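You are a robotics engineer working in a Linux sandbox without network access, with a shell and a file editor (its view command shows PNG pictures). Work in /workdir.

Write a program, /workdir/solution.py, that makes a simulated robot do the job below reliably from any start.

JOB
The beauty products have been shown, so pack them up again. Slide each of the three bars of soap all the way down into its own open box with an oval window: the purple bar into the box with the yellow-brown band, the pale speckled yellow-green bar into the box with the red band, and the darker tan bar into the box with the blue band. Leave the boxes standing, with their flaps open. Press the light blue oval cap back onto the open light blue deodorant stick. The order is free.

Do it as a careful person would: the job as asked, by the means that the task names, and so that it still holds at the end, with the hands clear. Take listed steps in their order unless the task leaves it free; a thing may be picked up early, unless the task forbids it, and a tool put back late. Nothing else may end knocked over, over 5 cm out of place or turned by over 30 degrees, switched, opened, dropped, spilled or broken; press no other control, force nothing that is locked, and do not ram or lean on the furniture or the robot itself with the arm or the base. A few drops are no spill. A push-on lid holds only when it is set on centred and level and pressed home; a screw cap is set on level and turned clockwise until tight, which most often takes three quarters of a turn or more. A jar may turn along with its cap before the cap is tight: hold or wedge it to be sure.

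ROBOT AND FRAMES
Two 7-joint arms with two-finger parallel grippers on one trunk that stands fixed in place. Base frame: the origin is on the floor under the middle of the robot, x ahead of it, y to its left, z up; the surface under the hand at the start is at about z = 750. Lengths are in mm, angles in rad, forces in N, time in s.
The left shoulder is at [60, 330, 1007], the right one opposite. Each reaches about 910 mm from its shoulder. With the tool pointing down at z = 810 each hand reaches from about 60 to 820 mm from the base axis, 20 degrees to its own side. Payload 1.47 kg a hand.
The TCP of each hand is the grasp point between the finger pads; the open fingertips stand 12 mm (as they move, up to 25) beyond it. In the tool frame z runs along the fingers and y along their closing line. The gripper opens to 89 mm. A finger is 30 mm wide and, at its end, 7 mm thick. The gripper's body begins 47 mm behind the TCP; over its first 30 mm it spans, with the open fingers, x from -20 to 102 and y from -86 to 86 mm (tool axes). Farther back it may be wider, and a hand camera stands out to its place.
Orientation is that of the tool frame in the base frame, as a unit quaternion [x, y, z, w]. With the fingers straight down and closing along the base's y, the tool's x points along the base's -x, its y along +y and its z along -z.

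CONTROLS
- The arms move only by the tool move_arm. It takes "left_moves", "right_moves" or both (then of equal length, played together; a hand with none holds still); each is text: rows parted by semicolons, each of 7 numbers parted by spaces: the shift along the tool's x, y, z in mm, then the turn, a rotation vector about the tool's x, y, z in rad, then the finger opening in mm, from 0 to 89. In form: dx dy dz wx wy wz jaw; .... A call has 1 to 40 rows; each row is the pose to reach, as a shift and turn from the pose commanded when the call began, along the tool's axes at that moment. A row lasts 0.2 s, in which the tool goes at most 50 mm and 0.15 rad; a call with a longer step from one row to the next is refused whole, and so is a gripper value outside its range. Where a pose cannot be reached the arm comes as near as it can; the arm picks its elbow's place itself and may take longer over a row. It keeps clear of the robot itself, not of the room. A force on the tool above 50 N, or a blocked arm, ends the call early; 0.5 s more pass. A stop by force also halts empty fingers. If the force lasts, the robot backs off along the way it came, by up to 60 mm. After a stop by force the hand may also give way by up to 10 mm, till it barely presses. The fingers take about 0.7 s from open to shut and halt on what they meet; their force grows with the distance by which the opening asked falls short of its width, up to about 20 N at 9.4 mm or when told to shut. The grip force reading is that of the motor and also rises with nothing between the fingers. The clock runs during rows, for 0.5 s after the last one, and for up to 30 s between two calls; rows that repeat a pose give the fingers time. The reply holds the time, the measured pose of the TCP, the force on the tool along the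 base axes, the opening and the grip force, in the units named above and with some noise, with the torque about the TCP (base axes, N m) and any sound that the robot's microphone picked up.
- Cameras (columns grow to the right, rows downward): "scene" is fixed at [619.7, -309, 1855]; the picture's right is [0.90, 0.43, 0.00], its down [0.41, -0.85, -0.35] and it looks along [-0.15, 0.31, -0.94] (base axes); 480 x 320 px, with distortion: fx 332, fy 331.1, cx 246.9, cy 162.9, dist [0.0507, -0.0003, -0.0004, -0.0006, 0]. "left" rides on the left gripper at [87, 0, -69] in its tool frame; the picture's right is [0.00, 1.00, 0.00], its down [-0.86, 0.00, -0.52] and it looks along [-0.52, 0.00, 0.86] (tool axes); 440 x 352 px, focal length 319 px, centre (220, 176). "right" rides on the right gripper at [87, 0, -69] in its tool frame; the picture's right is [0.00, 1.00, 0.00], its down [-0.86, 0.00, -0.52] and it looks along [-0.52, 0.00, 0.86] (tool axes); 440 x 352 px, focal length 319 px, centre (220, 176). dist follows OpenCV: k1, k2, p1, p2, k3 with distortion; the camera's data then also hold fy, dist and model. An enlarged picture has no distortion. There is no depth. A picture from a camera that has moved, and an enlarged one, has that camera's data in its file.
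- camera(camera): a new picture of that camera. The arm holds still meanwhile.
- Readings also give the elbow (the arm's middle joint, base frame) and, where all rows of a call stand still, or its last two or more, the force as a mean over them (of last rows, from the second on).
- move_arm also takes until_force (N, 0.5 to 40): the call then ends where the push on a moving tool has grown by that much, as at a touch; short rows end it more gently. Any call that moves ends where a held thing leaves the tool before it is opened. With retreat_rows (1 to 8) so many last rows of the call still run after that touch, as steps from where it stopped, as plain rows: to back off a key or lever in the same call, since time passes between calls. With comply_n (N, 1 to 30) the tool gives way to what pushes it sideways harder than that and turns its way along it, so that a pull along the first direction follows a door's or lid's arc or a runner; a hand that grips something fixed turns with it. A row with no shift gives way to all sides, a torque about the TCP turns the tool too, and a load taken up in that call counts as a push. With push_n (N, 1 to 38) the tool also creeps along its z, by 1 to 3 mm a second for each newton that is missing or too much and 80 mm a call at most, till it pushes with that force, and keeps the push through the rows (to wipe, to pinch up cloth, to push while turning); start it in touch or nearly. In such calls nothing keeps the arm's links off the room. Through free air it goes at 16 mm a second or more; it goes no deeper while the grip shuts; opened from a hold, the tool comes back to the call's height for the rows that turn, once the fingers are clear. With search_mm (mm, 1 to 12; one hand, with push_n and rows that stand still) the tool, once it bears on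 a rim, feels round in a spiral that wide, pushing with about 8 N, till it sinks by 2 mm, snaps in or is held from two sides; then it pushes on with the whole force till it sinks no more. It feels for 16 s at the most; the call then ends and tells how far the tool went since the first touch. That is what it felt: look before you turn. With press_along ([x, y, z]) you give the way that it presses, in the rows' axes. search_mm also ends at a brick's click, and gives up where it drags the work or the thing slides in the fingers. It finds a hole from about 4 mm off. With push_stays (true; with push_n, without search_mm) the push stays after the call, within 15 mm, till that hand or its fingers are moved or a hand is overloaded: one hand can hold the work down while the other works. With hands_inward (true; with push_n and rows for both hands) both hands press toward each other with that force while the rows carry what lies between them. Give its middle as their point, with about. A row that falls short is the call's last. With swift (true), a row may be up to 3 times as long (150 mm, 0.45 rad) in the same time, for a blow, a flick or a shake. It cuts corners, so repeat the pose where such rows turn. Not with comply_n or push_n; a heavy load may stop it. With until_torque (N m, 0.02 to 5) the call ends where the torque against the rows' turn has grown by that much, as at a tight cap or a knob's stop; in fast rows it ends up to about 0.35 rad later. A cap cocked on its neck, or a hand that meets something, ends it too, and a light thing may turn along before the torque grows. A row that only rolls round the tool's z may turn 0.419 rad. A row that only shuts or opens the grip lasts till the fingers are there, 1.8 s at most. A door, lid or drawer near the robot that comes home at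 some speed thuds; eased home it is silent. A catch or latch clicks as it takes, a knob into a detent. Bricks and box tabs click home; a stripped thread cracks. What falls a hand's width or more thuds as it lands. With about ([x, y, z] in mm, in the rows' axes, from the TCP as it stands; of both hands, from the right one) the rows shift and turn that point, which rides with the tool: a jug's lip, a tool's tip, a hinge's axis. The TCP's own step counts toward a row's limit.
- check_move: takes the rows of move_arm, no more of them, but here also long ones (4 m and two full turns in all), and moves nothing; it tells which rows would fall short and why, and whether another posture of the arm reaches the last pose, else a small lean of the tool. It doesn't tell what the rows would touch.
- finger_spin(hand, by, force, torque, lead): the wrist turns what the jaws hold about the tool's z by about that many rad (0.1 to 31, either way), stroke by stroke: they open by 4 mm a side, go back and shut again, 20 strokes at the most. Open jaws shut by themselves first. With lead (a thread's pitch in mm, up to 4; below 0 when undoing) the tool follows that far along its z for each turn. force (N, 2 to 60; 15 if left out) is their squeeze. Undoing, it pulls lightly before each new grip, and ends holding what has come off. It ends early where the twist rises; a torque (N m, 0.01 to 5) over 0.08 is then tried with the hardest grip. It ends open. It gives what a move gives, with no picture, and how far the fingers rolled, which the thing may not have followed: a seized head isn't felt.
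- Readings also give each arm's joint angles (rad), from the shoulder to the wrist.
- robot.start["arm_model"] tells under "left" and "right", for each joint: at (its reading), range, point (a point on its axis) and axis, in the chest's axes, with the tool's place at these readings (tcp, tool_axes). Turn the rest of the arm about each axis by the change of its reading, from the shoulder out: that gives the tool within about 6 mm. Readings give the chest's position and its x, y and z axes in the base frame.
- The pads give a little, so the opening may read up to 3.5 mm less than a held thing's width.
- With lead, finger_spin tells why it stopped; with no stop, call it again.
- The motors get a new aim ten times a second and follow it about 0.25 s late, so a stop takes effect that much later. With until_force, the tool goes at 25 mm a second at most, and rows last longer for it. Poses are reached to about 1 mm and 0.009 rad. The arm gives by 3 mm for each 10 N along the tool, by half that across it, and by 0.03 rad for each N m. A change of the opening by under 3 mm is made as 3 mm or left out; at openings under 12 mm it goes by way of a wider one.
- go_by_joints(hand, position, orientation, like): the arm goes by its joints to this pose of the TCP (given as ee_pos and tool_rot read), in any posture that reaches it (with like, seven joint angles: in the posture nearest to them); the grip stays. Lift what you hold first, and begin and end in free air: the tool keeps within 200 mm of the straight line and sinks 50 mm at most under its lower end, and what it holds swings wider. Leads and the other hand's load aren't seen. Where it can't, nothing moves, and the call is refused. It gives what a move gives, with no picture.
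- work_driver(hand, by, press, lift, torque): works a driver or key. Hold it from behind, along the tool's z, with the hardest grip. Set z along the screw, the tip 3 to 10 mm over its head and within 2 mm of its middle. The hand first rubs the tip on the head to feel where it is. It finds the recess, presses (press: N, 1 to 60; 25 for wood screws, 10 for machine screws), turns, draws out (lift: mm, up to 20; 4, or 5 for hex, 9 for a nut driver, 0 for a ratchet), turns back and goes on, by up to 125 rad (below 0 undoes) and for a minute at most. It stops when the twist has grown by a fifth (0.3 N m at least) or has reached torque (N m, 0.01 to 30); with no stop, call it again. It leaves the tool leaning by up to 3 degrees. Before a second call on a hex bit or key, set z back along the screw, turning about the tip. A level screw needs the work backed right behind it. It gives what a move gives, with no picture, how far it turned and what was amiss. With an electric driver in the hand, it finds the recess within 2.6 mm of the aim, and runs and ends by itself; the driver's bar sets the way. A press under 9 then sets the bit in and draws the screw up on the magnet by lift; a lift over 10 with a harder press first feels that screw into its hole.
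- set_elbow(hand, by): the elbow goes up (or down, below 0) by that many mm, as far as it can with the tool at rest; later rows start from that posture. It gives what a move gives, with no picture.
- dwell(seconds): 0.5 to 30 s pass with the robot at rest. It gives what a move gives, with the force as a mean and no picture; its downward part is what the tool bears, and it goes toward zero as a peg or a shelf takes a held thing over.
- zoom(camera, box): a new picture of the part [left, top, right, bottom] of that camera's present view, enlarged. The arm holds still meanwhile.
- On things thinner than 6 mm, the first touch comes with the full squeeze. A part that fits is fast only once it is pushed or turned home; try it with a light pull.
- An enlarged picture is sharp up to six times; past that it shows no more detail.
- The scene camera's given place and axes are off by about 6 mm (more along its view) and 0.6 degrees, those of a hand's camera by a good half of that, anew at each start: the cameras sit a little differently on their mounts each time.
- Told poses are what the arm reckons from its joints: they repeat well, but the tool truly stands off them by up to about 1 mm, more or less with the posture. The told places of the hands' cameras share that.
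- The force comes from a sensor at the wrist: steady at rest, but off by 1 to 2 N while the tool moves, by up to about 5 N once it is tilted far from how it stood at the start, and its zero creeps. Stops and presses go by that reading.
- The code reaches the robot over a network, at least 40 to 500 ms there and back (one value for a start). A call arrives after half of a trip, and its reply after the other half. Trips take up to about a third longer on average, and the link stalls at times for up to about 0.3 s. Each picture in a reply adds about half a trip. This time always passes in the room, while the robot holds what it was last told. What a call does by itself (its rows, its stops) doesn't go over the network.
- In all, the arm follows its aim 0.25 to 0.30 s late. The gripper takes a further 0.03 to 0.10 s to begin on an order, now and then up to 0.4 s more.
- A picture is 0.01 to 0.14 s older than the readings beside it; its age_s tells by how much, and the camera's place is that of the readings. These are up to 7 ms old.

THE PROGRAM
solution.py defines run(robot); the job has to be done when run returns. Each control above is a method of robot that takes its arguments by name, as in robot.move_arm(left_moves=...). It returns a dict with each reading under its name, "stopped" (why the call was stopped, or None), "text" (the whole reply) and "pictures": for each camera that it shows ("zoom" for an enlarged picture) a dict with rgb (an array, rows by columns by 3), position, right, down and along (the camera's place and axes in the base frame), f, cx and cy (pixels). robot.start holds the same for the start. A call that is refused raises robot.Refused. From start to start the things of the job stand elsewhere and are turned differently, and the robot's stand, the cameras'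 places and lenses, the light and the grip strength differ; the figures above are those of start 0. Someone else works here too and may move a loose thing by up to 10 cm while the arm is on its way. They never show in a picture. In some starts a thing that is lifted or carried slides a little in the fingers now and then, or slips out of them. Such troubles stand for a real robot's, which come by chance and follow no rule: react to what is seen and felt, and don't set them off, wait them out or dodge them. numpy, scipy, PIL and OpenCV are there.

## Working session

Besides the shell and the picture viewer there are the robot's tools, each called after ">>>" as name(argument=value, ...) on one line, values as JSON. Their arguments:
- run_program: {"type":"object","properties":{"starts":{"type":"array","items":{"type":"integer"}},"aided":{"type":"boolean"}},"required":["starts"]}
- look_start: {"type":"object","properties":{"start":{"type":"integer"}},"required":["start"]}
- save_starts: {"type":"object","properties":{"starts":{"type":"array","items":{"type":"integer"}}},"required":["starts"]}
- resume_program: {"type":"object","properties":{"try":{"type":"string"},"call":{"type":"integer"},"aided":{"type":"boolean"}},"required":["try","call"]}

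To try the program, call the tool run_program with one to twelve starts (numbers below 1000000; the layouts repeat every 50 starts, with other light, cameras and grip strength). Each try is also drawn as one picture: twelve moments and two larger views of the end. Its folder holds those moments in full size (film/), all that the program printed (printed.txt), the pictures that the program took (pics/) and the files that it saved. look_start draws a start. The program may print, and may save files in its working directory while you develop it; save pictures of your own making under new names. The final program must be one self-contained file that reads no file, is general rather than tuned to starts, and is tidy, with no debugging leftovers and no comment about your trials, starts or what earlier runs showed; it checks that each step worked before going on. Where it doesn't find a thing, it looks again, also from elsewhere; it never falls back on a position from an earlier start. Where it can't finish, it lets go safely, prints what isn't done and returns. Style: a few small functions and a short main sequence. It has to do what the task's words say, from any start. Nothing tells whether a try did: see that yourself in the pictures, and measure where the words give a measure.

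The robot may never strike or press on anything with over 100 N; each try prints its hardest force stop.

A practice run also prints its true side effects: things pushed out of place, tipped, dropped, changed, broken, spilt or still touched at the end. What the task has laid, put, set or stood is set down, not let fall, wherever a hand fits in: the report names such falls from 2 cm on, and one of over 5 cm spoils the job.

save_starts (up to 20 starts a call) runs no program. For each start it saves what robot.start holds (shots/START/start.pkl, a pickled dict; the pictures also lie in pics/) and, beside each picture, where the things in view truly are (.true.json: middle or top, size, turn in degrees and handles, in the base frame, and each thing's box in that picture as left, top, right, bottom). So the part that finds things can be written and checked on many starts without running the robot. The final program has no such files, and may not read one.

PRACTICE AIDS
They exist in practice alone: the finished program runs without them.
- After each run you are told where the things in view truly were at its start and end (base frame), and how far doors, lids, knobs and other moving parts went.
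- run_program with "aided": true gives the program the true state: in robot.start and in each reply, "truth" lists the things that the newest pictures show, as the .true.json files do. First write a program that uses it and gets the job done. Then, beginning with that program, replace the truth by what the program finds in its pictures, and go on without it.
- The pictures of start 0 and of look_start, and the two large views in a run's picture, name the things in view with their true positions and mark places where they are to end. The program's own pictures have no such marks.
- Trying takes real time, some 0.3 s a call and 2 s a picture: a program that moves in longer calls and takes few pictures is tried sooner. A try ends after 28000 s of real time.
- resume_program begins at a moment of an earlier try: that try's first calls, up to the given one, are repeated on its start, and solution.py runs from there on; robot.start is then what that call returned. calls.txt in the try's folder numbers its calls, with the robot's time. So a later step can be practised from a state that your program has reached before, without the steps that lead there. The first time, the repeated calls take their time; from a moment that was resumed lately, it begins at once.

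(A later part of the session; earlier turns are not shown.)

```bash
cd /workdir; ls; ls src tools; wc -l src/*.py; head -c 600 solution.py; cat tools/build.sh
```

```text
pics
runs
shots
solution.py
src
src_v1
start0
tools
view
src:
10_head.py
20_shapes.py
30_vision.py
35_table.py
40_arm.py
50_scene.py
60_plan.py
70_act.py

tools:
__pycache__
build.sh
calls.py
data.py
dev.py
ed.py
exp1.py
exp_cap.py
exp_entry.py
exp_search.py
exp_watch.py
fallback_v1.py
final.py
final_v2.py
fk.py
harness.py
hm.py
layouts.py
mont.py
moved.py
odd.py
pairs.py
plansim.py
reach.py
scn.py
sightings.py
slips.py
soapset.py
sol.py
sol_h.py
sol_survey.py
spy.py
summ.py
sweeps.py
tight.py
truth.py
  101 src/10_head.py
  101 src/20_shapes.py
  227 src/30_vision.py
   50 src/35_table.py
  219 src/40_arm.py
  225 src/50_scene.py
  161 src/60_plan.py
  197 src/70_act.py
 1281 total
import sys; sys.path.insert(0,'/workdir/tools')
import harness
def run(robot): harness.main(robot)
cd /workdir; cat src/[0-9]*.py > tools/sol.py
```

```bash
cd /workdir; cat src/10_head.py src/20_shapes.py src/30_vision.py
```

```text
"""Put three bars of soap into their boxes and press the cap onto the deodorant stick.

Things are found by fitting their outlines to the pictures of the hand cameras.
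Poses are 4 x 4 matrices; a thing's origin is the middle of its foot. Units: mm, rad.
"""
from collections import Counter, namedtuple
from contextlib import suppress
from copy import copy
from dataclasses import dataclass
from functools import cache, cached_property, partial
from itertools import product

import cv2
import numpy as np
from scipy import ndimage
from scipy.optimize import least_squares, linear_sum_assignment
from scipy.spatial import ConvexHull, Delaunay, cKDTree
from scipy.spatial.transform import Rotation

TABLE = 750.0
UP = np.array([0.0, 0.0, 1.0])


class Trouble(Exception):
    """A step did not work; the message says which."""


def DEBUG(*args):
    pass


# ---------------------------------------------------------------- geometry

def wrap(angle):
    return (angle + np.pi) % (2 * np.pi) - np.pi


def level(angle):
    return np.array([np.cos(angle), np.sin(angle), 0.0])


def frame(shift=(0, 0, 0), turn=(0, 0, 0)):
    pose = np.eye(4)
    pose[:3, :3], pose[:3, 3] = Rotation.from_rotvec(turn).as_matrix(), shift
    return pose


def standing(x, y, yaw, z=TABLE):
    return frame((x, y, z), UP * yaw)


def raised(pose, by):
    return frame(UP * by) @ pose


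def turned(pose, turn, about):
    """That pose, turned about a point; turn and point are in its own axes."""
    return pose @ frame(about, turn) @ frame(-np.asarray(about))


def apply(pose, points):
    return points @ pose[:3, :3].T + pose[:3, 3]


def offset(start, end):
    """Shift and rotation vector that lead from one pose to another, in the axes of the first."""
    step = np.linalg.inv(start) @ end
    return np.r_[step[:3, 3], Rotation.from_matrix(step[:3, :3]).as_rotvec()]


def differ(a, b, shift, turn):
    return np.abs(offset(a, b) / np.repeat((shift, turn), 3)).max() > 1


def yaw_of(pose):
    return np.arctan2(pose[1, 0], pose[0, 0])


def upright(pose):
    return standing(*pose[:2, 3], yaw_of(pose))


def settled(pose):
    """That pose put squarely on the table, unless it clearly leans or lies on something."""
    return pose if differ(upright(pose), pose, 18, 0.1) else upright(pose)


def apart(a, b):
    return np.linalg.norm(a[:2, 3] - b[:2, 3])


def block(xs, ys, zs):
    return np.stack(np.meshgrid(xs, ys, zs, indexing="ij"), axis=-1).reshape(-1, 3).astype(float)


def filling(corners, step):
    """Points that fill the block round the corners."""
    spans = zip(corners.min(axis=0), corners.max(axis=0))
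    return block(*[np.linspace(low, high, int((high - low) / step) + 2) for low, high in spans])


# ---------------------------------------------------------------- the things

@dataclass(eq=False)
class Shape:
    kind: str
    size: tuple    # length, thickness and height as it stands
    layers: list   # convex parts as corner points; a layer hides those after it
    righted: "Shape" = None   # if it has toppled: the shape a quarter turn nearer to standing,
    insides: tuple = ()       # and the poses that this may have within it

    @property
    def top(self):
        """The middle of its bright upper face; that of a box is its flap."""
        return np.array([0, 30.0, 72.0]) if self.kind == "box" else UP * self.size[2]

    @property
    def parts(self):
        return [part for layer in self.layers for part in layer]

    @cached_property
    def points(self):
        return np.vstack([filling(part, 6) for part in self.parts])


def ovals(*sections):
    """A stack of rounded ovals, each given as length, thickness and height."""
    ring = np.array([level(a)[:2] for a in np.arange(48) * np.pi / 24])
    ring /= np.linalg.norm(ring, 3, axis=1, keepdims=True)
    return np.vstack([np.c_[ring * (length / 2, thick / 2), np.full(48, z)] for length, thick, z in sections])


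def soap_shape(length, thick=25.0, height=56.3, radius=2.5):
    ball = np.delete(block(*[(-1, 0, 1)] * 3), 13, axis=0)
    ball *= radius / np.linalg.norm(ball, axis=1, keepdims=True)
    core = block(*[(radius - side / 2, side / 2 - radius) for side in (length, thick, height)])
    corners = np.vstack([corner + ball[(ball * corner >= 0).all(axis=1)] for corner in core])
    return Shape("soap", (length, thick, height), [[corners + UP * height / 2]])


def box_shape(length, thick=31.3, height=67.3):
    """An open box; its flap stands out on the +y side and ends in a tab that points up."""
    ends, sides = np.array([-length / 2, length / 2]), (-thick / 2, thick / 2)
    fold = block(ends, [thick / 2 + 30.4], [height + 10.4])
    flap = np.vstack([block(ends, [thick / 2], [height]), fold])
    tab = np.vstack([fold, fold + (0, -2.3, 6.8)]) * (1 - 5 / length, 1, 1)
    rim, body = block(ends, sides, [height]), block(ends, sides, (0, height))
    return Shape("box", (length, thick, height), [[flap, tab], [rim], [body]])


def toppled(shape, axis):
    """The shape as it lies after turning about that axis, whose length counts quarter turns."""
    turn = frame(turn=np.multiply(axis, np.pi / 2))
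    corners = apply(turn, shape.parts[0])
    low, high = corners.min(axis=0), corners.max(axis=0)
    foot = np.r_[(low + high)[:2] / 2, low[2]]
    one_way = shape.kind == "cap" and not shape.righted
    insides = [frame(turn=UP * yaw) @ frame(-foot) @ turn for yaw in ((0,) if one_way else (0, np.pi))]
    return Shape(shape.kind, tuple(high - low), [[corners - foot]], shape, tuple(insides))


@cache
def rests(shape):
    """The outlines with which a soap or the cap may come to rest."""
    return [shape, toppled(shape, (1, 0, 0)), toppled(shape, (0, 1, 0))]


CAP = Shape("cap", (57.2, 29.0, 33.6),
            [[ovals((57.2, 29, 0), (57.2, 29, 31.4), (55.9, 27.7, 32.9), (52.9, 24.6, 33.6))]])
UPTURNED = toppled(rests(CAP)[1], (1, 0, 0))
STICK = Shape("stick", (56.6, 28.4, 105.0),
              [[ovals((56.6, 28.4, 0), (56.6, 28.4, 79.7)),
                ovals((50.5, 25.3, 79.7), (50.5, 25.3, 97.5), (45.7, 22.8, 101.3), (25, 10, 105))]])
CAPPED = Shape("stick", (57.2, 29.0, 112.6), [[np.vstack([ovals((56.6, 28.4, 0)), CAP.parts[0] + UP * 79])]])

# Each thing's shape, and how much redder than the cloth it looks.
THINGS = {
    "yellow-brown box": (box_shape(88.7), 0.15),
    "red box": (box_shape(86.2), 0.48),
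    "blue box": (box_shape(88.7), -0.17),
    "stick": (STICK, -0.1),
    "purple soap": (soap_shape(81.0), 0.3),
    "speckled soap": (soap_shape(78.7), -0.045),
    "tan soap": (soap_shape(81.0), 0.025),
    "cap": (CAP, -0.13),
}
JOBS = {"purple soap": "yellow-brown box", "speckled soap": "red box", "tan soap": "blue box", "cap": "stick"}
SEAT = {"soap": 2.0, "cap": 79.0}      # how high the foot of each is when it is home
MOUTH = {"soap": 66.5, "cap": 104.5}   # and when it first meets the box or the stick


@dataclass(eq=False)
class Thing:
    name: str
    shape: Shape
    pose: np.ndarray

    @property
    def parts(self):
        return [apply(self.pose, part) for part in self.shape.parts]


# ---------------------------------------------------------------- outlines in pictures

class View:
    """A picture from an arm's camera, whose axes are x right, y down and z along the view."""

    def __init__(self, arm, told, rgb=np.zeros((352, 440, 1)), focal=319.0, centre=(220, 176)):
        self.arm, self.told, self.rgb = arm, told, np.float32(rgb)
        self.focal, self.centre = focal, np.array(centre) - 0.5
        self.open = np.pad(np.ones(np.subtract(rgb.shape[:2], 6), np.uint8), 3)

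    @property
    def pose(self):
        return self.told @ self.arm.camera_error

    def project(self, points):
        local = (points - self.pose[:3, 3]) @ self.pose[:3, :3]
        return self.focal * local[..., :2] / np.maximum(local[..., 2:], 1.0) + self.centre

    def scale(self, point):
        """Pixels for each mm at that point."""
        return self.focal / max((point - self.pose[:3, 3]) @ self.pose[:3, 2], 1.0)

    def shows(self, pixels):
        return sample(self.open, pixels) > 0

    def without(self, hidden):
        """This view without what the given convex parts hide."""
        view = copy(self)
        view.open = self.open.copy()
        for part in hidden:
            if ((part - view.pose[:3, 3]) @ view.pose[:3, 2]).min() > 10:
                hull = cv2.convexHull(view.project(part).round().astype(np.int32))
                cv2.fillConvexPoly(view.open, hull, 0)
                cv2.polylines(view.open, [hull], True, 0, 9)
        return view

    @cached_property
    def edges(self):
        """How steeply the brightness changes to the right and downward, relative to itself."""
        grey = cv2.GaussianBlur(np.log(self.rgb.mean(axis=2) + 30), (0, 0), 1.2)
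        return np.dstack([cv2.Sobel(grey, cv2.CV_32F, *way, scale=1 / 8) for way in ((1, 0), (0, 1))])

    @cached_property
    def cloth(self):
        """Where the picture shows the dark, colourless table cloth."""
        rgb = cv2.GaussianBlur(self.rgb, (0, 0), 1.5)
        light = rgb.max(axis=2)
        dark = light < np.percentile(light, 30)
        tint = rgb / (light[..., None] + 10)
        tint -= np.median(tint[dark], axis=0)
        return np.uint8((light < 2 * np.median(light[dark]) + 30) & (np.ptp(tint, axis=2) < 0.15))


def sample(image, pixels):
    grid = np.float32(pixels).reshape(-1, pixels.shape[-2], 2)
    values = cv2.remap(image, grid, None, cv2.INTER_LINEAR, borderMode=cv2.BORDER_REPLICATE)
    return values.reshape(pixels.shape[:-1] + image.shape[2:])


def outline(shape, pose, view, spacing=2.0):
    """Points on the visible outline of a shape, the outline's normals in the picture, and the share seen."""
    points, normals, walls = [], [], []
    spacing *= view.scale(pose[:3, 3])
    for layer in shape.layers:
        traced = []
        for part in layer:
            part = apply(pose, part)
            part = part[cv2.convexHull(np.float32(view.project(part)), returnPoints=False).ravel()]
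            ring = np.vstack([part, part[0]])
            pixels = view.project(ring)
            step = np.diff(pixels, axis=0)
            length = np.hypot(*step.T) + 1e-9
            normal = step[:, ::-1] * (1, -1) / length[:, None]
            along = np.interp(np.arange(0, length.sum(), spacing), np.r_[0, length.cumsum()], np.arange(len(ring)))
            i, t = along.astype(int) % len(part), (along % 1)[:, None]
            traced.append((ring[i] * (1 - t) + ring[i + 1] * t, normal[i]))
            walls.append((normal, (normal * pixels[1:]).sum(axis=1)))
        for spots, normal in traced:
            beside = view.project(spots) + normal
            free = np.all([(beside @ way.T > bound).any(axis=1) for way, bound in walls], axis=0)
            points.append(spots[free])
            normals.append(normal[free])
    points, normals = np.vstack(points), np.vstack(normals)
    seen = view.shows(view.project(points))
    return points[seen], normals[seen], seen.mean()


def nearest_edges(view, pixels, normals, reach):
    """How far along each normal the best edge lies, in pixels, and how clear it is, from 0 to 1."""
    steps = np.arange(-np.ceil(reach) - 1.5, np.ceil(reach) + 1.6, 0.5)
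    spots = pixels[:, None] + steps[:, None] * normals[:, None]
    colours = sum(sample(view.rgb, spots + k * normals[:, None, ::-1] * (1, -1)) for k in (-1, 0, 1)) / 3
    slope = np.sqrt(((colours[:, 4:] - colours[:, :-4]) ** 2).mean(axis=2))
    contrast = slope / (colours[:, 2:-2].mean(axis=2) + 30)
    peak = (slope[:, 1:-1] >= slope[:, :-2]) & (slope[:, 1:-1] >= slope[:, 2:])
    darker = colours[:, 5:-1].sum(axis=2) < colours[:, 1:-5].sum(axis=2)
    merit = peak * np.sqrt(contrast[:, 1:-1]) * np.exp(-0.5 * (steps[3:-3] / reach) ** 2) * np.where(darker, 1, 0.6)
    row, best = np.arange(len(pixels)), merit.argmax(axis=1) + 1
    left, middle, right = (slope[row, best + k] for k in (-1, 0, 1))
    shift = steps[best + 2] + 0.25 * np.clip((left - right) / (left - 2 * middle + right - 1e-6), -1, 1)
    return shift, peak.any(axis=1) * np.clip(contrast[row, best] / 0.2 - 0.3, 0, 1)


# How far a pose may give in a fit: three shifts and three turns.
FREE = (20, 20, 20, 0.1, 0.1, 0.5)
LOOSELY_ON_TABLE = (50, 50, 1.5, 0.004, 0.004, 1.0)
ON_TABLE = (50, 50, 0.1, 0.001, 0.001, 1.0)
NEARLY_FIXED = (1, 1, 0.1, 0.001, 0.001, 0.01)
WIDE, NARROW = (6, 4, 3, 2, 1.5, 1, 1), (2, 1.5, 1.5, 1, 1)   # how far each round of a fit looks for edges
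Fit = namedtuple("Fit", "support pose")


def fit(shape, start, view, slack=ON_TABLE, reaches=WIDE, pivot=None):
    """Pull a pose onto the edges in a view. The support is the share of its outline that ends on edges."""
    pivot = raised(frame(start[:3, 3]), shape.size[2]) if pivot is None else pivot
    prior, state, pose = 1 / np.square(slack), np.zeros(6), start
    for reach in reaches:
        points, normals, _ = outline(shape, pose, view)
        if len(points) < 12:
            return Fit(0.0, start)
        scale = view.scale(pose[:3, 3])
        shift, clear = nearest_edges(view, view.project(points), normals, max(reach * scale, 1.5))
        local = apply(np.linalg.inv(view.pose), points)
        push = np.c_[normals, -(normals * local[:, :2]).sum(axis=1) / local[:, 2]] * view.focal / local[:, 2:]
        push = push @ view.pose[:3, :3].T @ pivot[:3, :3]
        slopes = np.c_[push, np.cross(apply(np.linalg.inv(pivot), points) - state[:3], push)]
        weight = clear / (1 + (shift / max(0.5 * reach * scale, 0.7)) ** 2) / max(scale, 1) ** 2
        state += np.linalg.solve(np.diag(prior) + slopes.T @ (slopes * weight[:, None]),
                                 slopes.T @ (weight * shift) - prior * state)
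        pose = pivot @ frame(state[:3], state[3:]) @ np.linalg.inv(pivot) @ start
    miss = np.abs(shift) / max(0.8 * scale, 0.9)
    return Fit(np.mean(np.sqrt(clear) * (miss < 1) * (1.02 - 0.2 * miss)), pose)


def best(fits):
    return max(fits, key=lambda found: found.support, default=Fit(0.0, None))


def support(fits):
    return np.mean([found.support for found in fits])


def refit(shape, start, view, slack):
    """The best of several fits that begin round a pose."""
    found = fit(shape, start, view, slack)
    nudges = [] if found.support > 0.9 else [8 * level(a * np.pi / 2) for a in range(4)]
    return best([found] + [fit(shape, start @ frame(nudge), view, slack) for nudge in nudges])


# ---------------------------------------------------------------- searching the table

GRID = block(np.arange(120, 1080, 4), np.arange(-780, 780, 4), [TABLE]).reshape(240, -1, 3)


def edge_merit(shape, pose, view, shifts):
    """How much of the outline lies on edges, for each shift of the pose."""
    points, normals, seen = outline(shape, pose, view, 6.0)
    if seen < 0.3:
        return np.zeros(len(shifts))
    slope = (sample(view.edges, view.project(points + shifts[:, None])) * normals).sum(axis=2)
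    return np.minimum(np.abs(slope) / 0.15, 1).mean(axis=1) * min(seen + 0.3, 1)


def candidates(shape, view, count=4):
    """The best fits of a standing shape anywhere in a view: its top is a bright patch beside a darker one."""
    spots = GRID + UP * shape.top[2]
    pixels = view.project(spots)
    light = sample(view.rgb.max(axis=2), pixels)
    patch = ndimage.minimum_filter(light, 3) > 1.4 * ndimage.minimum_filter(light, 11) + 30
    spots = spots[patch & view.shows(pixels)]
    cells, found, picks = spots[:, 0] // 120 * 100 + spots[:, 1] // 120, [], []
    yaws = np.arange(0, 2 * np.pi if shape.kind == "box" else np.pi, np.pi / 15)
    for near in (spots[cells == cell] for cell in np.unique(cells)):
        middle = near.mean(axis=0)
        poses = [frame(middle, UP * yaw) @ frame(-shape.top) for yaw in yaws]
        merits = np.array([edge_merit(shape, pose, view, near - middle) for pose in poses])
        found += [(merit.max(), shift, poses[merit.argmax()]) for merit, shift in zip(merits.T, near - middle)]
    for _, shift, pose in sorted(found, key=lambda item: -item[0])[:500]:
        if len(picks) < count and all(apart(frame(shift) @ pose, other) > 15 for other in picks):
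            picks.append(frame(shift) @ pose)
    return [fit(shape, pose, view, LOOSELY_ON_TABLE) for pose in picks]


def clutter(views):
    """Points that fill whatever stands on the cloth: the room that no view sees through."""
    def votes(points):
        pixels = [view.project(points) for view in views]
        return np.sum([[view.shows(at) & (sample(view.cloth, at) == wanted) for wanted in (0, 1)]
                       for view, at in zip(views, pixels)], axis=0)

    solid, clear = votes(GRID)
    labels = ndimage.label(ndimage.binary_opening(clear > solid, iterations=4))[0]
    cloth = np.argwhere(labels == np.bincount(labels[labels > 0]).argmax())
    table = cv2.fillConvexPoly(np.zeros(labels.shape, np.uint8), cv2.convexHull(cloth[:, ::-1].copy()), 1)
    feet, points = ndimage.binary_opening((table > 0) & (2 * solid > clear), iterations=1), []
    for z in range(4, 125, 8):
        solid, clear = votes(GRID + UP * z)
        points.append(GRID[feet & (solid > 3 * clear)] + UP * z)
    return np.vstack(points)


def hollow(pose, view):
    """Whether the top of the cap shows as a bright rim round a darker inside."""
    length, thick, height = CAP.size
    rings = [apply(pose, ovals((length - by, thick - by, height))) for by in (2.4, 10)]
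    rim, inside = (sample(view.rgb, view.project(ring)) for ring in rings)
    return np.median(np.log((rim + 1) / (inside + 1))) > 0.15


def redness(shape, pose, view):
    """How much redder than the cloth some points of a soap are, or those of a box's end walls and band.
    Glaring points are left out, since they have lost their colour."""
    eye, points, glare = apply(np.linalg.inv(pose), view.pose[:3, 3]), filling(shape.parts[-1], 6) * 0.8 + UP * 5, 195
    if shape.kind == "box":
        length, thick, height = shape.size
        end = block([np.sign(eye[0]) * length / 2], np.arange(-12, 13, 3), np.arange(8, 60, 3))
        band = block(np.arange(-40, 41, 2), [-thick / 2], height - np.array([4, 8]))
        points = np.vstack([end[:len(end) * int(abs(eye[0]) > length / 2 + 20)], band[:len(band) * int(eye[1] < -40)]])
        glare = 245
    if not len(points):
        return []
    pixels = view.project(apply(pose, points))
    rgb = sample(view.rgb, pixels)
    rgb = rgb[view.shows(pixels) & (rgb.max(axis=1) < glare)]
    return list(np.log((rgb + 1) / np.mean(view.rgb[view.cloth > 0] + 1, axis=0)) @ (1, -1.2, 0.2))
```

```bash
cd /workdir; cat src/35_table.py src/40_arm.py
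```

```text
# ---------------------------------------------------------------- what is known of the table

CLEAR = TABLE + 135   # round the job's things, hand and load travel above this
TALL = TABLE + 310    # and above this elsewhere, where tall things may stand


class Scene:
    def __init__(self):
        self.things = {}                   # by name, those that stand on the table at a known pose
        self.clutter = np.zeros((0, 3))    # points that fill everything else
        self.places = []                   # where things have been found
        self.heights = np.full(GRID.shape[:2], TALL)
        self.todo = set(JOBS)
        self.placed = set()                # items let go at their targets, but not yet felt there
        self.sweeps, self.unfound, self.mishaps = 0, set(), Counter()

    def add(self, thing):
        self.things[thing.name] = thing
        self.clutter = self.clutter[cKDTree(apply(thing.pose, thing.shape.points)).query(self.clutter)[0] > 12]
        self.places.append(thing.pose[:3, 3])
        ground = [place + 130 * level(a) for place in [(60, 150, 0), (60, -150, 0), *self.places] for a in range(44)]
        sides = ConvexHull(np.array(ground)[:, :2]).equations
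        self.heights = np.interp((GRID[..., :2] @ sides[:, :2].T + sides[:, 2]).max(axis=2), (0, 60), (CLEAR, TALL))

    def roof(self, points):
        """How high these points have to be for travelling."""
        cells = np.clip((points - GRID[0, 0])[:, :2] // 4, 0, np.subtract(self.heights.shape, 1)).astype(int)
        return self.heights[cells[:, 0], cells[:, 1]]

    def amid(self, points):
        """Whether these points lie among the places of the things, and so surely over the table."""
        field = Delaunay([place[:2] + 10 * level(a)[:2] for place in self.places for a in (0, 2, 4)])
        return field.find_simplex(points[..., :2]) >= 0

    def missing(self):
        return ({JOBS[item] for item in self.todo} | self.todo - self.placed) - set(self.things)

    def others(self, *things):
        return [thing for thing in self.things.values() if thing.name not in [t.name for t in things if t]]

    def parts(self, *but):
        return [part for thing in self.others(*but) for part in thing.parts]

    def obstacles(self, *but):
        return cKDTree(np.vstack([self.clutter] + [apply(t.pose, t.shape.points) for t in self.others(*but)]))

    def taken(self, pose):
        return any(apart(pose, thing.pose) < 25 for thing in self.things.values())


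# ---------------------------------------------------------------- an arm

OPEN = 89.0
MOUNT = frame((87, 0, -69), (0, -0.545, 0)) @ frame(turn=UP * np.pi / 2)   # the camera in the tool frame
PICTURE = np.array([440, 352])
PARKED = (0.7, 400, 0.2)   # bearing, distance and lean


def tool_pose(position, heading, lean):
    """Fingers down, then leant toward the heading, which is the side that the camera is on."""
    return frame(position, UP * heading) @ frame(turn=(0, -lean, 0)) @ frame(turn=(np.pi, 0, 0))


def heading_of(tool):
    return np.arctan2(tool[..., 0, 1], -tool[..., 1, 1])


def fingertip(jaw):
    """How far the fingers reach beyond the TCP: they swing on links of 55 mm."""
    return np.sqrt(55 ** 2 - (jaw / 2 - 9) ** 2) - 30


def fingers(jaw):
    """The two fingers as convex parts in the tool frame."""
    end = fingertip(jaw)
    finger = np.vstack([block((-15, 15), (0, 7), [end]), block((-15, 15), (0, 12), [end - 42])]) + (0, jaw / 2, 0)
    return [finger, finger * (1, -1, 1)]


@cache
def hand(jaw):
    """Points that fill fingers, links, body, camera and wrist, in the tool frame."""
    links, knuckles = jaw / 2 + 25, jaw / 2 + 41
    blocks = [((-15, 15), (-links, links), (-47, -28)), ((-20, 20), (-knuckles, knuckles), (-77, -47)),
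              ((-38, 38), (-55, 55), (-160, -65)), ((-62, -38), (-25, 25), (-122, -85)),
              ((38, 105), (-18, 18), (-105, -69)),
              ((-40, 40), (-40, 40), (-200, -160)), ((-121, -30), (-45, 45), (-280, -215))]
    return np.vstack([filling(finger, 7) for finger in fingers(jaw)] + [filling(block(*b), 15) for b in blocks])


class Arm:
    def __init__(self, robot, side, scene):
        self.robot, self.side, self.scene, self.sign = robot, side, scene, 1 if side == "left" else -1
        self.shoulder = np.array(robot.start["chest position"]) + (60, 330 * self.sign, 0)
        self.take_in(robot.start)
        self.aim, self.jaw, self.other = self.pose, OPEN, None
        self.camera_error, self.sightings, self.centred = np.eye(4), [], []
        self.load, self.bias = None, None   # the thing held, posed in the tool frame, and how far off pictures put it

    def take_in(self, reply):
        self.reply = reply
        self.pose = frame(self.read("ee_pos"), Rotation.from_quat(self.read("tool_rot")).as_rotvec())

    def read(self, name):
        return self.reply[f"{self.side}_{name}"]

    def bearing(self, tool):
        return np.arctan2(tool[..., 1, 3] - self.shoulder[1], tool[..., 0, 3] - self.shoulder[0])

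    def twist(self, tool):
        """About how far the last joint is turned in that pose."""
        return wrap(heading_of(tool) - self.bearing(tool))

    def strain(self, tools):
        """How awkward these tool poses are for the arm; infinite where it cannot take them."""
        along = tools[..., :3, 2]
        flange = tools[..., :3, 3] - 247 * along
        reach = flange - self.shoulder
        axial = (reach * along).sum(axis=-1)
        wrist = np.hypot(axial, np.linalg.norm(reach - axial[..., None] * along, axis=-1) - 76)
        twist, lean = np.abs(self.twist(tools)), np.arccos(np.clip(-along[..., 2], -1, 1))
        gaps = [np.linalg.norm(flange[..., :2] - self.shoulder[:2] * (1, side), axis=-1) for side in (1, -1)]
        free = (flange[..., 0] > 160) & (gaps[0] > 200) & (gaps[1] > 290)
        fine = free & (wrist < 645) & (twist < 2.4) & (lean < 1.42) & (np.abs(tools[..., 2, 1]) < 0.35)
        stretch, cramp = np.maximum(wrist - 590, 0) / 70, np.maximum(280 - gaps[0], 0) / 150
        return np.where(fine, 0.05 * twist ** 2 * (1 + 3 * lean) + stretch ** 2 + cramp, np.inf)

    def outpost(self, bearing, distance, lean):
        """A pose high over the table; the bearing counts outward."""
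        x, y, _ = self.shoulder + distance * level(bearing * self.sign)
        return tool_pose((x, y, 1220), bearing * self.sign, lean)

    def above(self, tool, points=None):
        """That pose, raised till hand and load, or the given points of the tool, clear what stands on the table."""
        if points is None:
            points = np.vstack([hand(self.jaw), *(self.load.parts if self.load else [])])
        points = apply(tool, points)
        return raised(tool, max((self.scene.roof(points) - points[:, 2]).max(), 0))

    def between(self, start, goal, count):
        """Evenly spaced poses up to the goal; the hand turns the way that keeps the wrist off its limit."""
        swing = self.twist(goal) - self.twist(start) + wrap(self.bearing(goal) - self.bearing(start))
        tilt = offset(frame(turn=UP * swing) @ start, goal)[3:]
        for t in np.arange(1, count + 1) / count:
            pose = frame(turn=UP * swing * t) @ start @ frame(turn=tilt * t)
            pose[:3, 3] = start[:3, 3] * (1 - t) + goal[:3, 3] * t
            yield pose

    def follow(self, reply, goal):
        """Take in the reply to a move; tells whether the tool got to the goal."""
        self.take_in(reply)
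        arrived = not reply["stopped"] and not differ(goal, self.pose, 8, 0.1)
        self.aim = goal if arrived else self.pose
        if self.load and abs(self.read("gripper_width") + 1 - self.jaw) > 5:
            name, self.load, self.jaw = self.load.name, None, 0
            raise Trouble(f"the {name} has slipped out of the fingers")
        return arrived

    def play(self, poses, **options):
        jaw = 0 if self.load else self.jaw
        rows = ";".join(" ".join(f"{v:.4f}" for v in (*offset(self.aim, pose), jaw)) for pose in poses)
        return self.follow(self.robot.move_arm(**{f"{self.side}_moves": rows}, **options), poses[-1])

    def move(self, *goals, stride=40.0, **options):
        """Go straight through the goals; tells whether the tool got to the last one."""
        poses = []
        for start, goal in zip([self.aim, *goals], goals):
            step = offset(start, goal)
            way, turn = np.linalg.norm(step.reshape(2, 3), axis=1)
            count = int(max(way / stride, turn / min(stride / 45, 0.12)) + 0.99)
            poses += [start @ frame(step[:3] * t, step[3:] * t) for t in np.arange(1, count + 1) / max(count, 1)]
        return all(self.play(poses[i:i + 40], **options) for i in range(0, len(poses), 40))

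    def creep(self, *goals, **options):
        """A move that makes up for how far the tool now stands off its aim."""
        return self.move(*[self.aim @ np.linalg.inv(self.pose) @ goal for goal in goals], **options)

    def hop(self, goal, like=None):
        """Go by the joints, into a posture with the elbow up; where that is refused, go higher, or else straight."""
        like = like or [-self.sign * self.bearing(goal), 0.3, 0, 1.5, 0, 1, self.sign * self.twist(goal)]
        for pose in (goal, raised(goal, 40), raised(goal, 80)):
            with suppress(self.robot.Refused):
                self.follow(self.robot.go_by_joints(
                    hand=self.side, position=pose[:3, 3].tolist(), like=[float(q) for q in like],
                    orientation=Rotation.from_matrix(pose[:3, :3]).as_quat().tolist()), pose)
                break
            DEBUG("refused", pose[:3, 3])
        else:
            self.move(goal)
        if self.reply["stopped"]:
            raise Trouble(f"the {self.side} arm was stopped on its way")

    def detour(self, start, end):
        """The pose to pass on the way, so that the load goes round the things rather than over them."""
        below, shifts = cKDTree(self.scene.obstacles().data[:, :2]), block(*[range(-120, 121, 60)] * 2, [0])
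        vias = np.array([frame(shift) @ pose for pose in list(self.between(start, end, 4))[:3] for shift in shifts])
        middles = (vias @ self.load.pose)[:, :2, 3]
        risk = 30 * self.strain(vias) + 500 * ~self.scene.amid(middles)
        for pose in (start, end):
            legs = np.linspace((pose @ self.load.pose)[:2, 3], middles, 15)
            danger = np.interp(below.query(legs)[0], (20, 55), (1.15, 0.15)).mean(axis=0)
            risk += danger * np.linalg.norm(legs[0] - middles, axis=1)
        return [vias[risk.argmin()]] if risk.min() < 500 else []

    def go(self, goal):
        """Go up, across and down to the goal; a long way across is done in hops that keep close to the line.
        If the arm gets stuck with a load, it backs out through the postures by which it came."""
        start, end, trail = self.above(self.aim), self.above(goal), []
        if differ(start, end, 130, 0.45) and self.move(start):
            for stop in (self.detour(start, end) if self.load else []) + [end]:
                way, turn = np.linalg.norm((stop - self.aim)[:3, [3, 2]], axis=0)
                for pose in self.between(self.aim, stop, int(max(way / (160 if self.load else 300), turn / 0.5)) + 1):
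                    trail.append((self.aim, list(self.read("joint angles"))))
                    self.hop(self.above(pose))
        if differ(self.above(self.aim), end, 200, 1.0) or not self.move(self.above(self.aim), end, goal):
            while self.load and trail:
                self.hop(*trail.pop())
            raise Trouble(f"the {self.side} arm did not get where it was sent")

    def travel(self, goal):
        """Go to the goal, with the other arm out of the way."""
        self.other.park()
        self.go(goal)

    def park(self):
        self.go(self.outpost(*PARKED))

    def set_jaw(self, jaw):
        self.jaw, self.load = jaw, None
        self.play([self.aim])

    def cover(self, tool=None):
        """The parts that ride in front of the camera."""
        tool = self.pose if tool is None else tool
        return [apply(tool, part) for part in fingers(self.jaw) + (self.load.parts if self.load else [])]

    def look(self, points=None):
        """A picture from the hand's camera, enlarged round the given points."""
        if points is None:
            picture = self.robot.camera(camera=self.side)["pictures"][self.side]
        else:
            pixels = np.clip(View(self, self.pose @ MOUNT).project(points), 0, PICTURE)
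            half = np.clip(((np.ptp(pixels, axis=0) / 2 + 25) / PICTURE).max(), 0.1, 0.5) * PICTURE
            middle = np.clip((pixels.min(axis=0) + pixels.max(axis=0)) / 2, half, PICTURE - half)
            box = [int(v) for v in np.r_[middle - half, middle + half].round()]
            picture = self.robot.zoom(camera=self.side, box=box)["pictures"]["zoom"]
        axes = np.column_stack([picture[key] for key in ("right", "down", "along")])
        camera = frame(picture["position"], Rotation.from_matrix(axes).as_rotvec())
        self.pose = camera @ np.linalg.inv(MOUNT)
        return View(self, camera, picture["rgb"], picture["f"], (picture["cx"], picture["cy"]))

    def calibrate(self):
        """Find how the camera sits on its mount: a thing must stand on the table, at one place in all its views,
        and one that is held must be midway between the fingers."""
        def misfits(error):
            fix = frame(error[:3], error[3:])
            rows = [error / np.repeat((4, 0.006), 3), [apply(MOUNT @ fix, point)[1] / 0.15 for point in self.centred]]
            for group in self.sightings:
                poses = np.array([told @ fix @ seen for told, seen in group])
                true = settled(poses.mean(axis=0)) @ frame(UP * 40)
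                for pose, (told, _) in zip(poses @ frame(UP * 40), group):
                    rows += [(pose - true)[:3, 3] @ told[:3, :3] / (0.6, 0.6, 1.5), offset(true, pose)[3:] / 0.01]
            return np.concatenate(rows)

        error = least_squares(misfits, np.zeros(6), loss="soft_l1", x_scale="jac").x
        self.camera_error = frame(error[:3], error[3:])
        DEBUG("calibrate", self.side, error * (1, 1, 1, 57, 57, 57))
```

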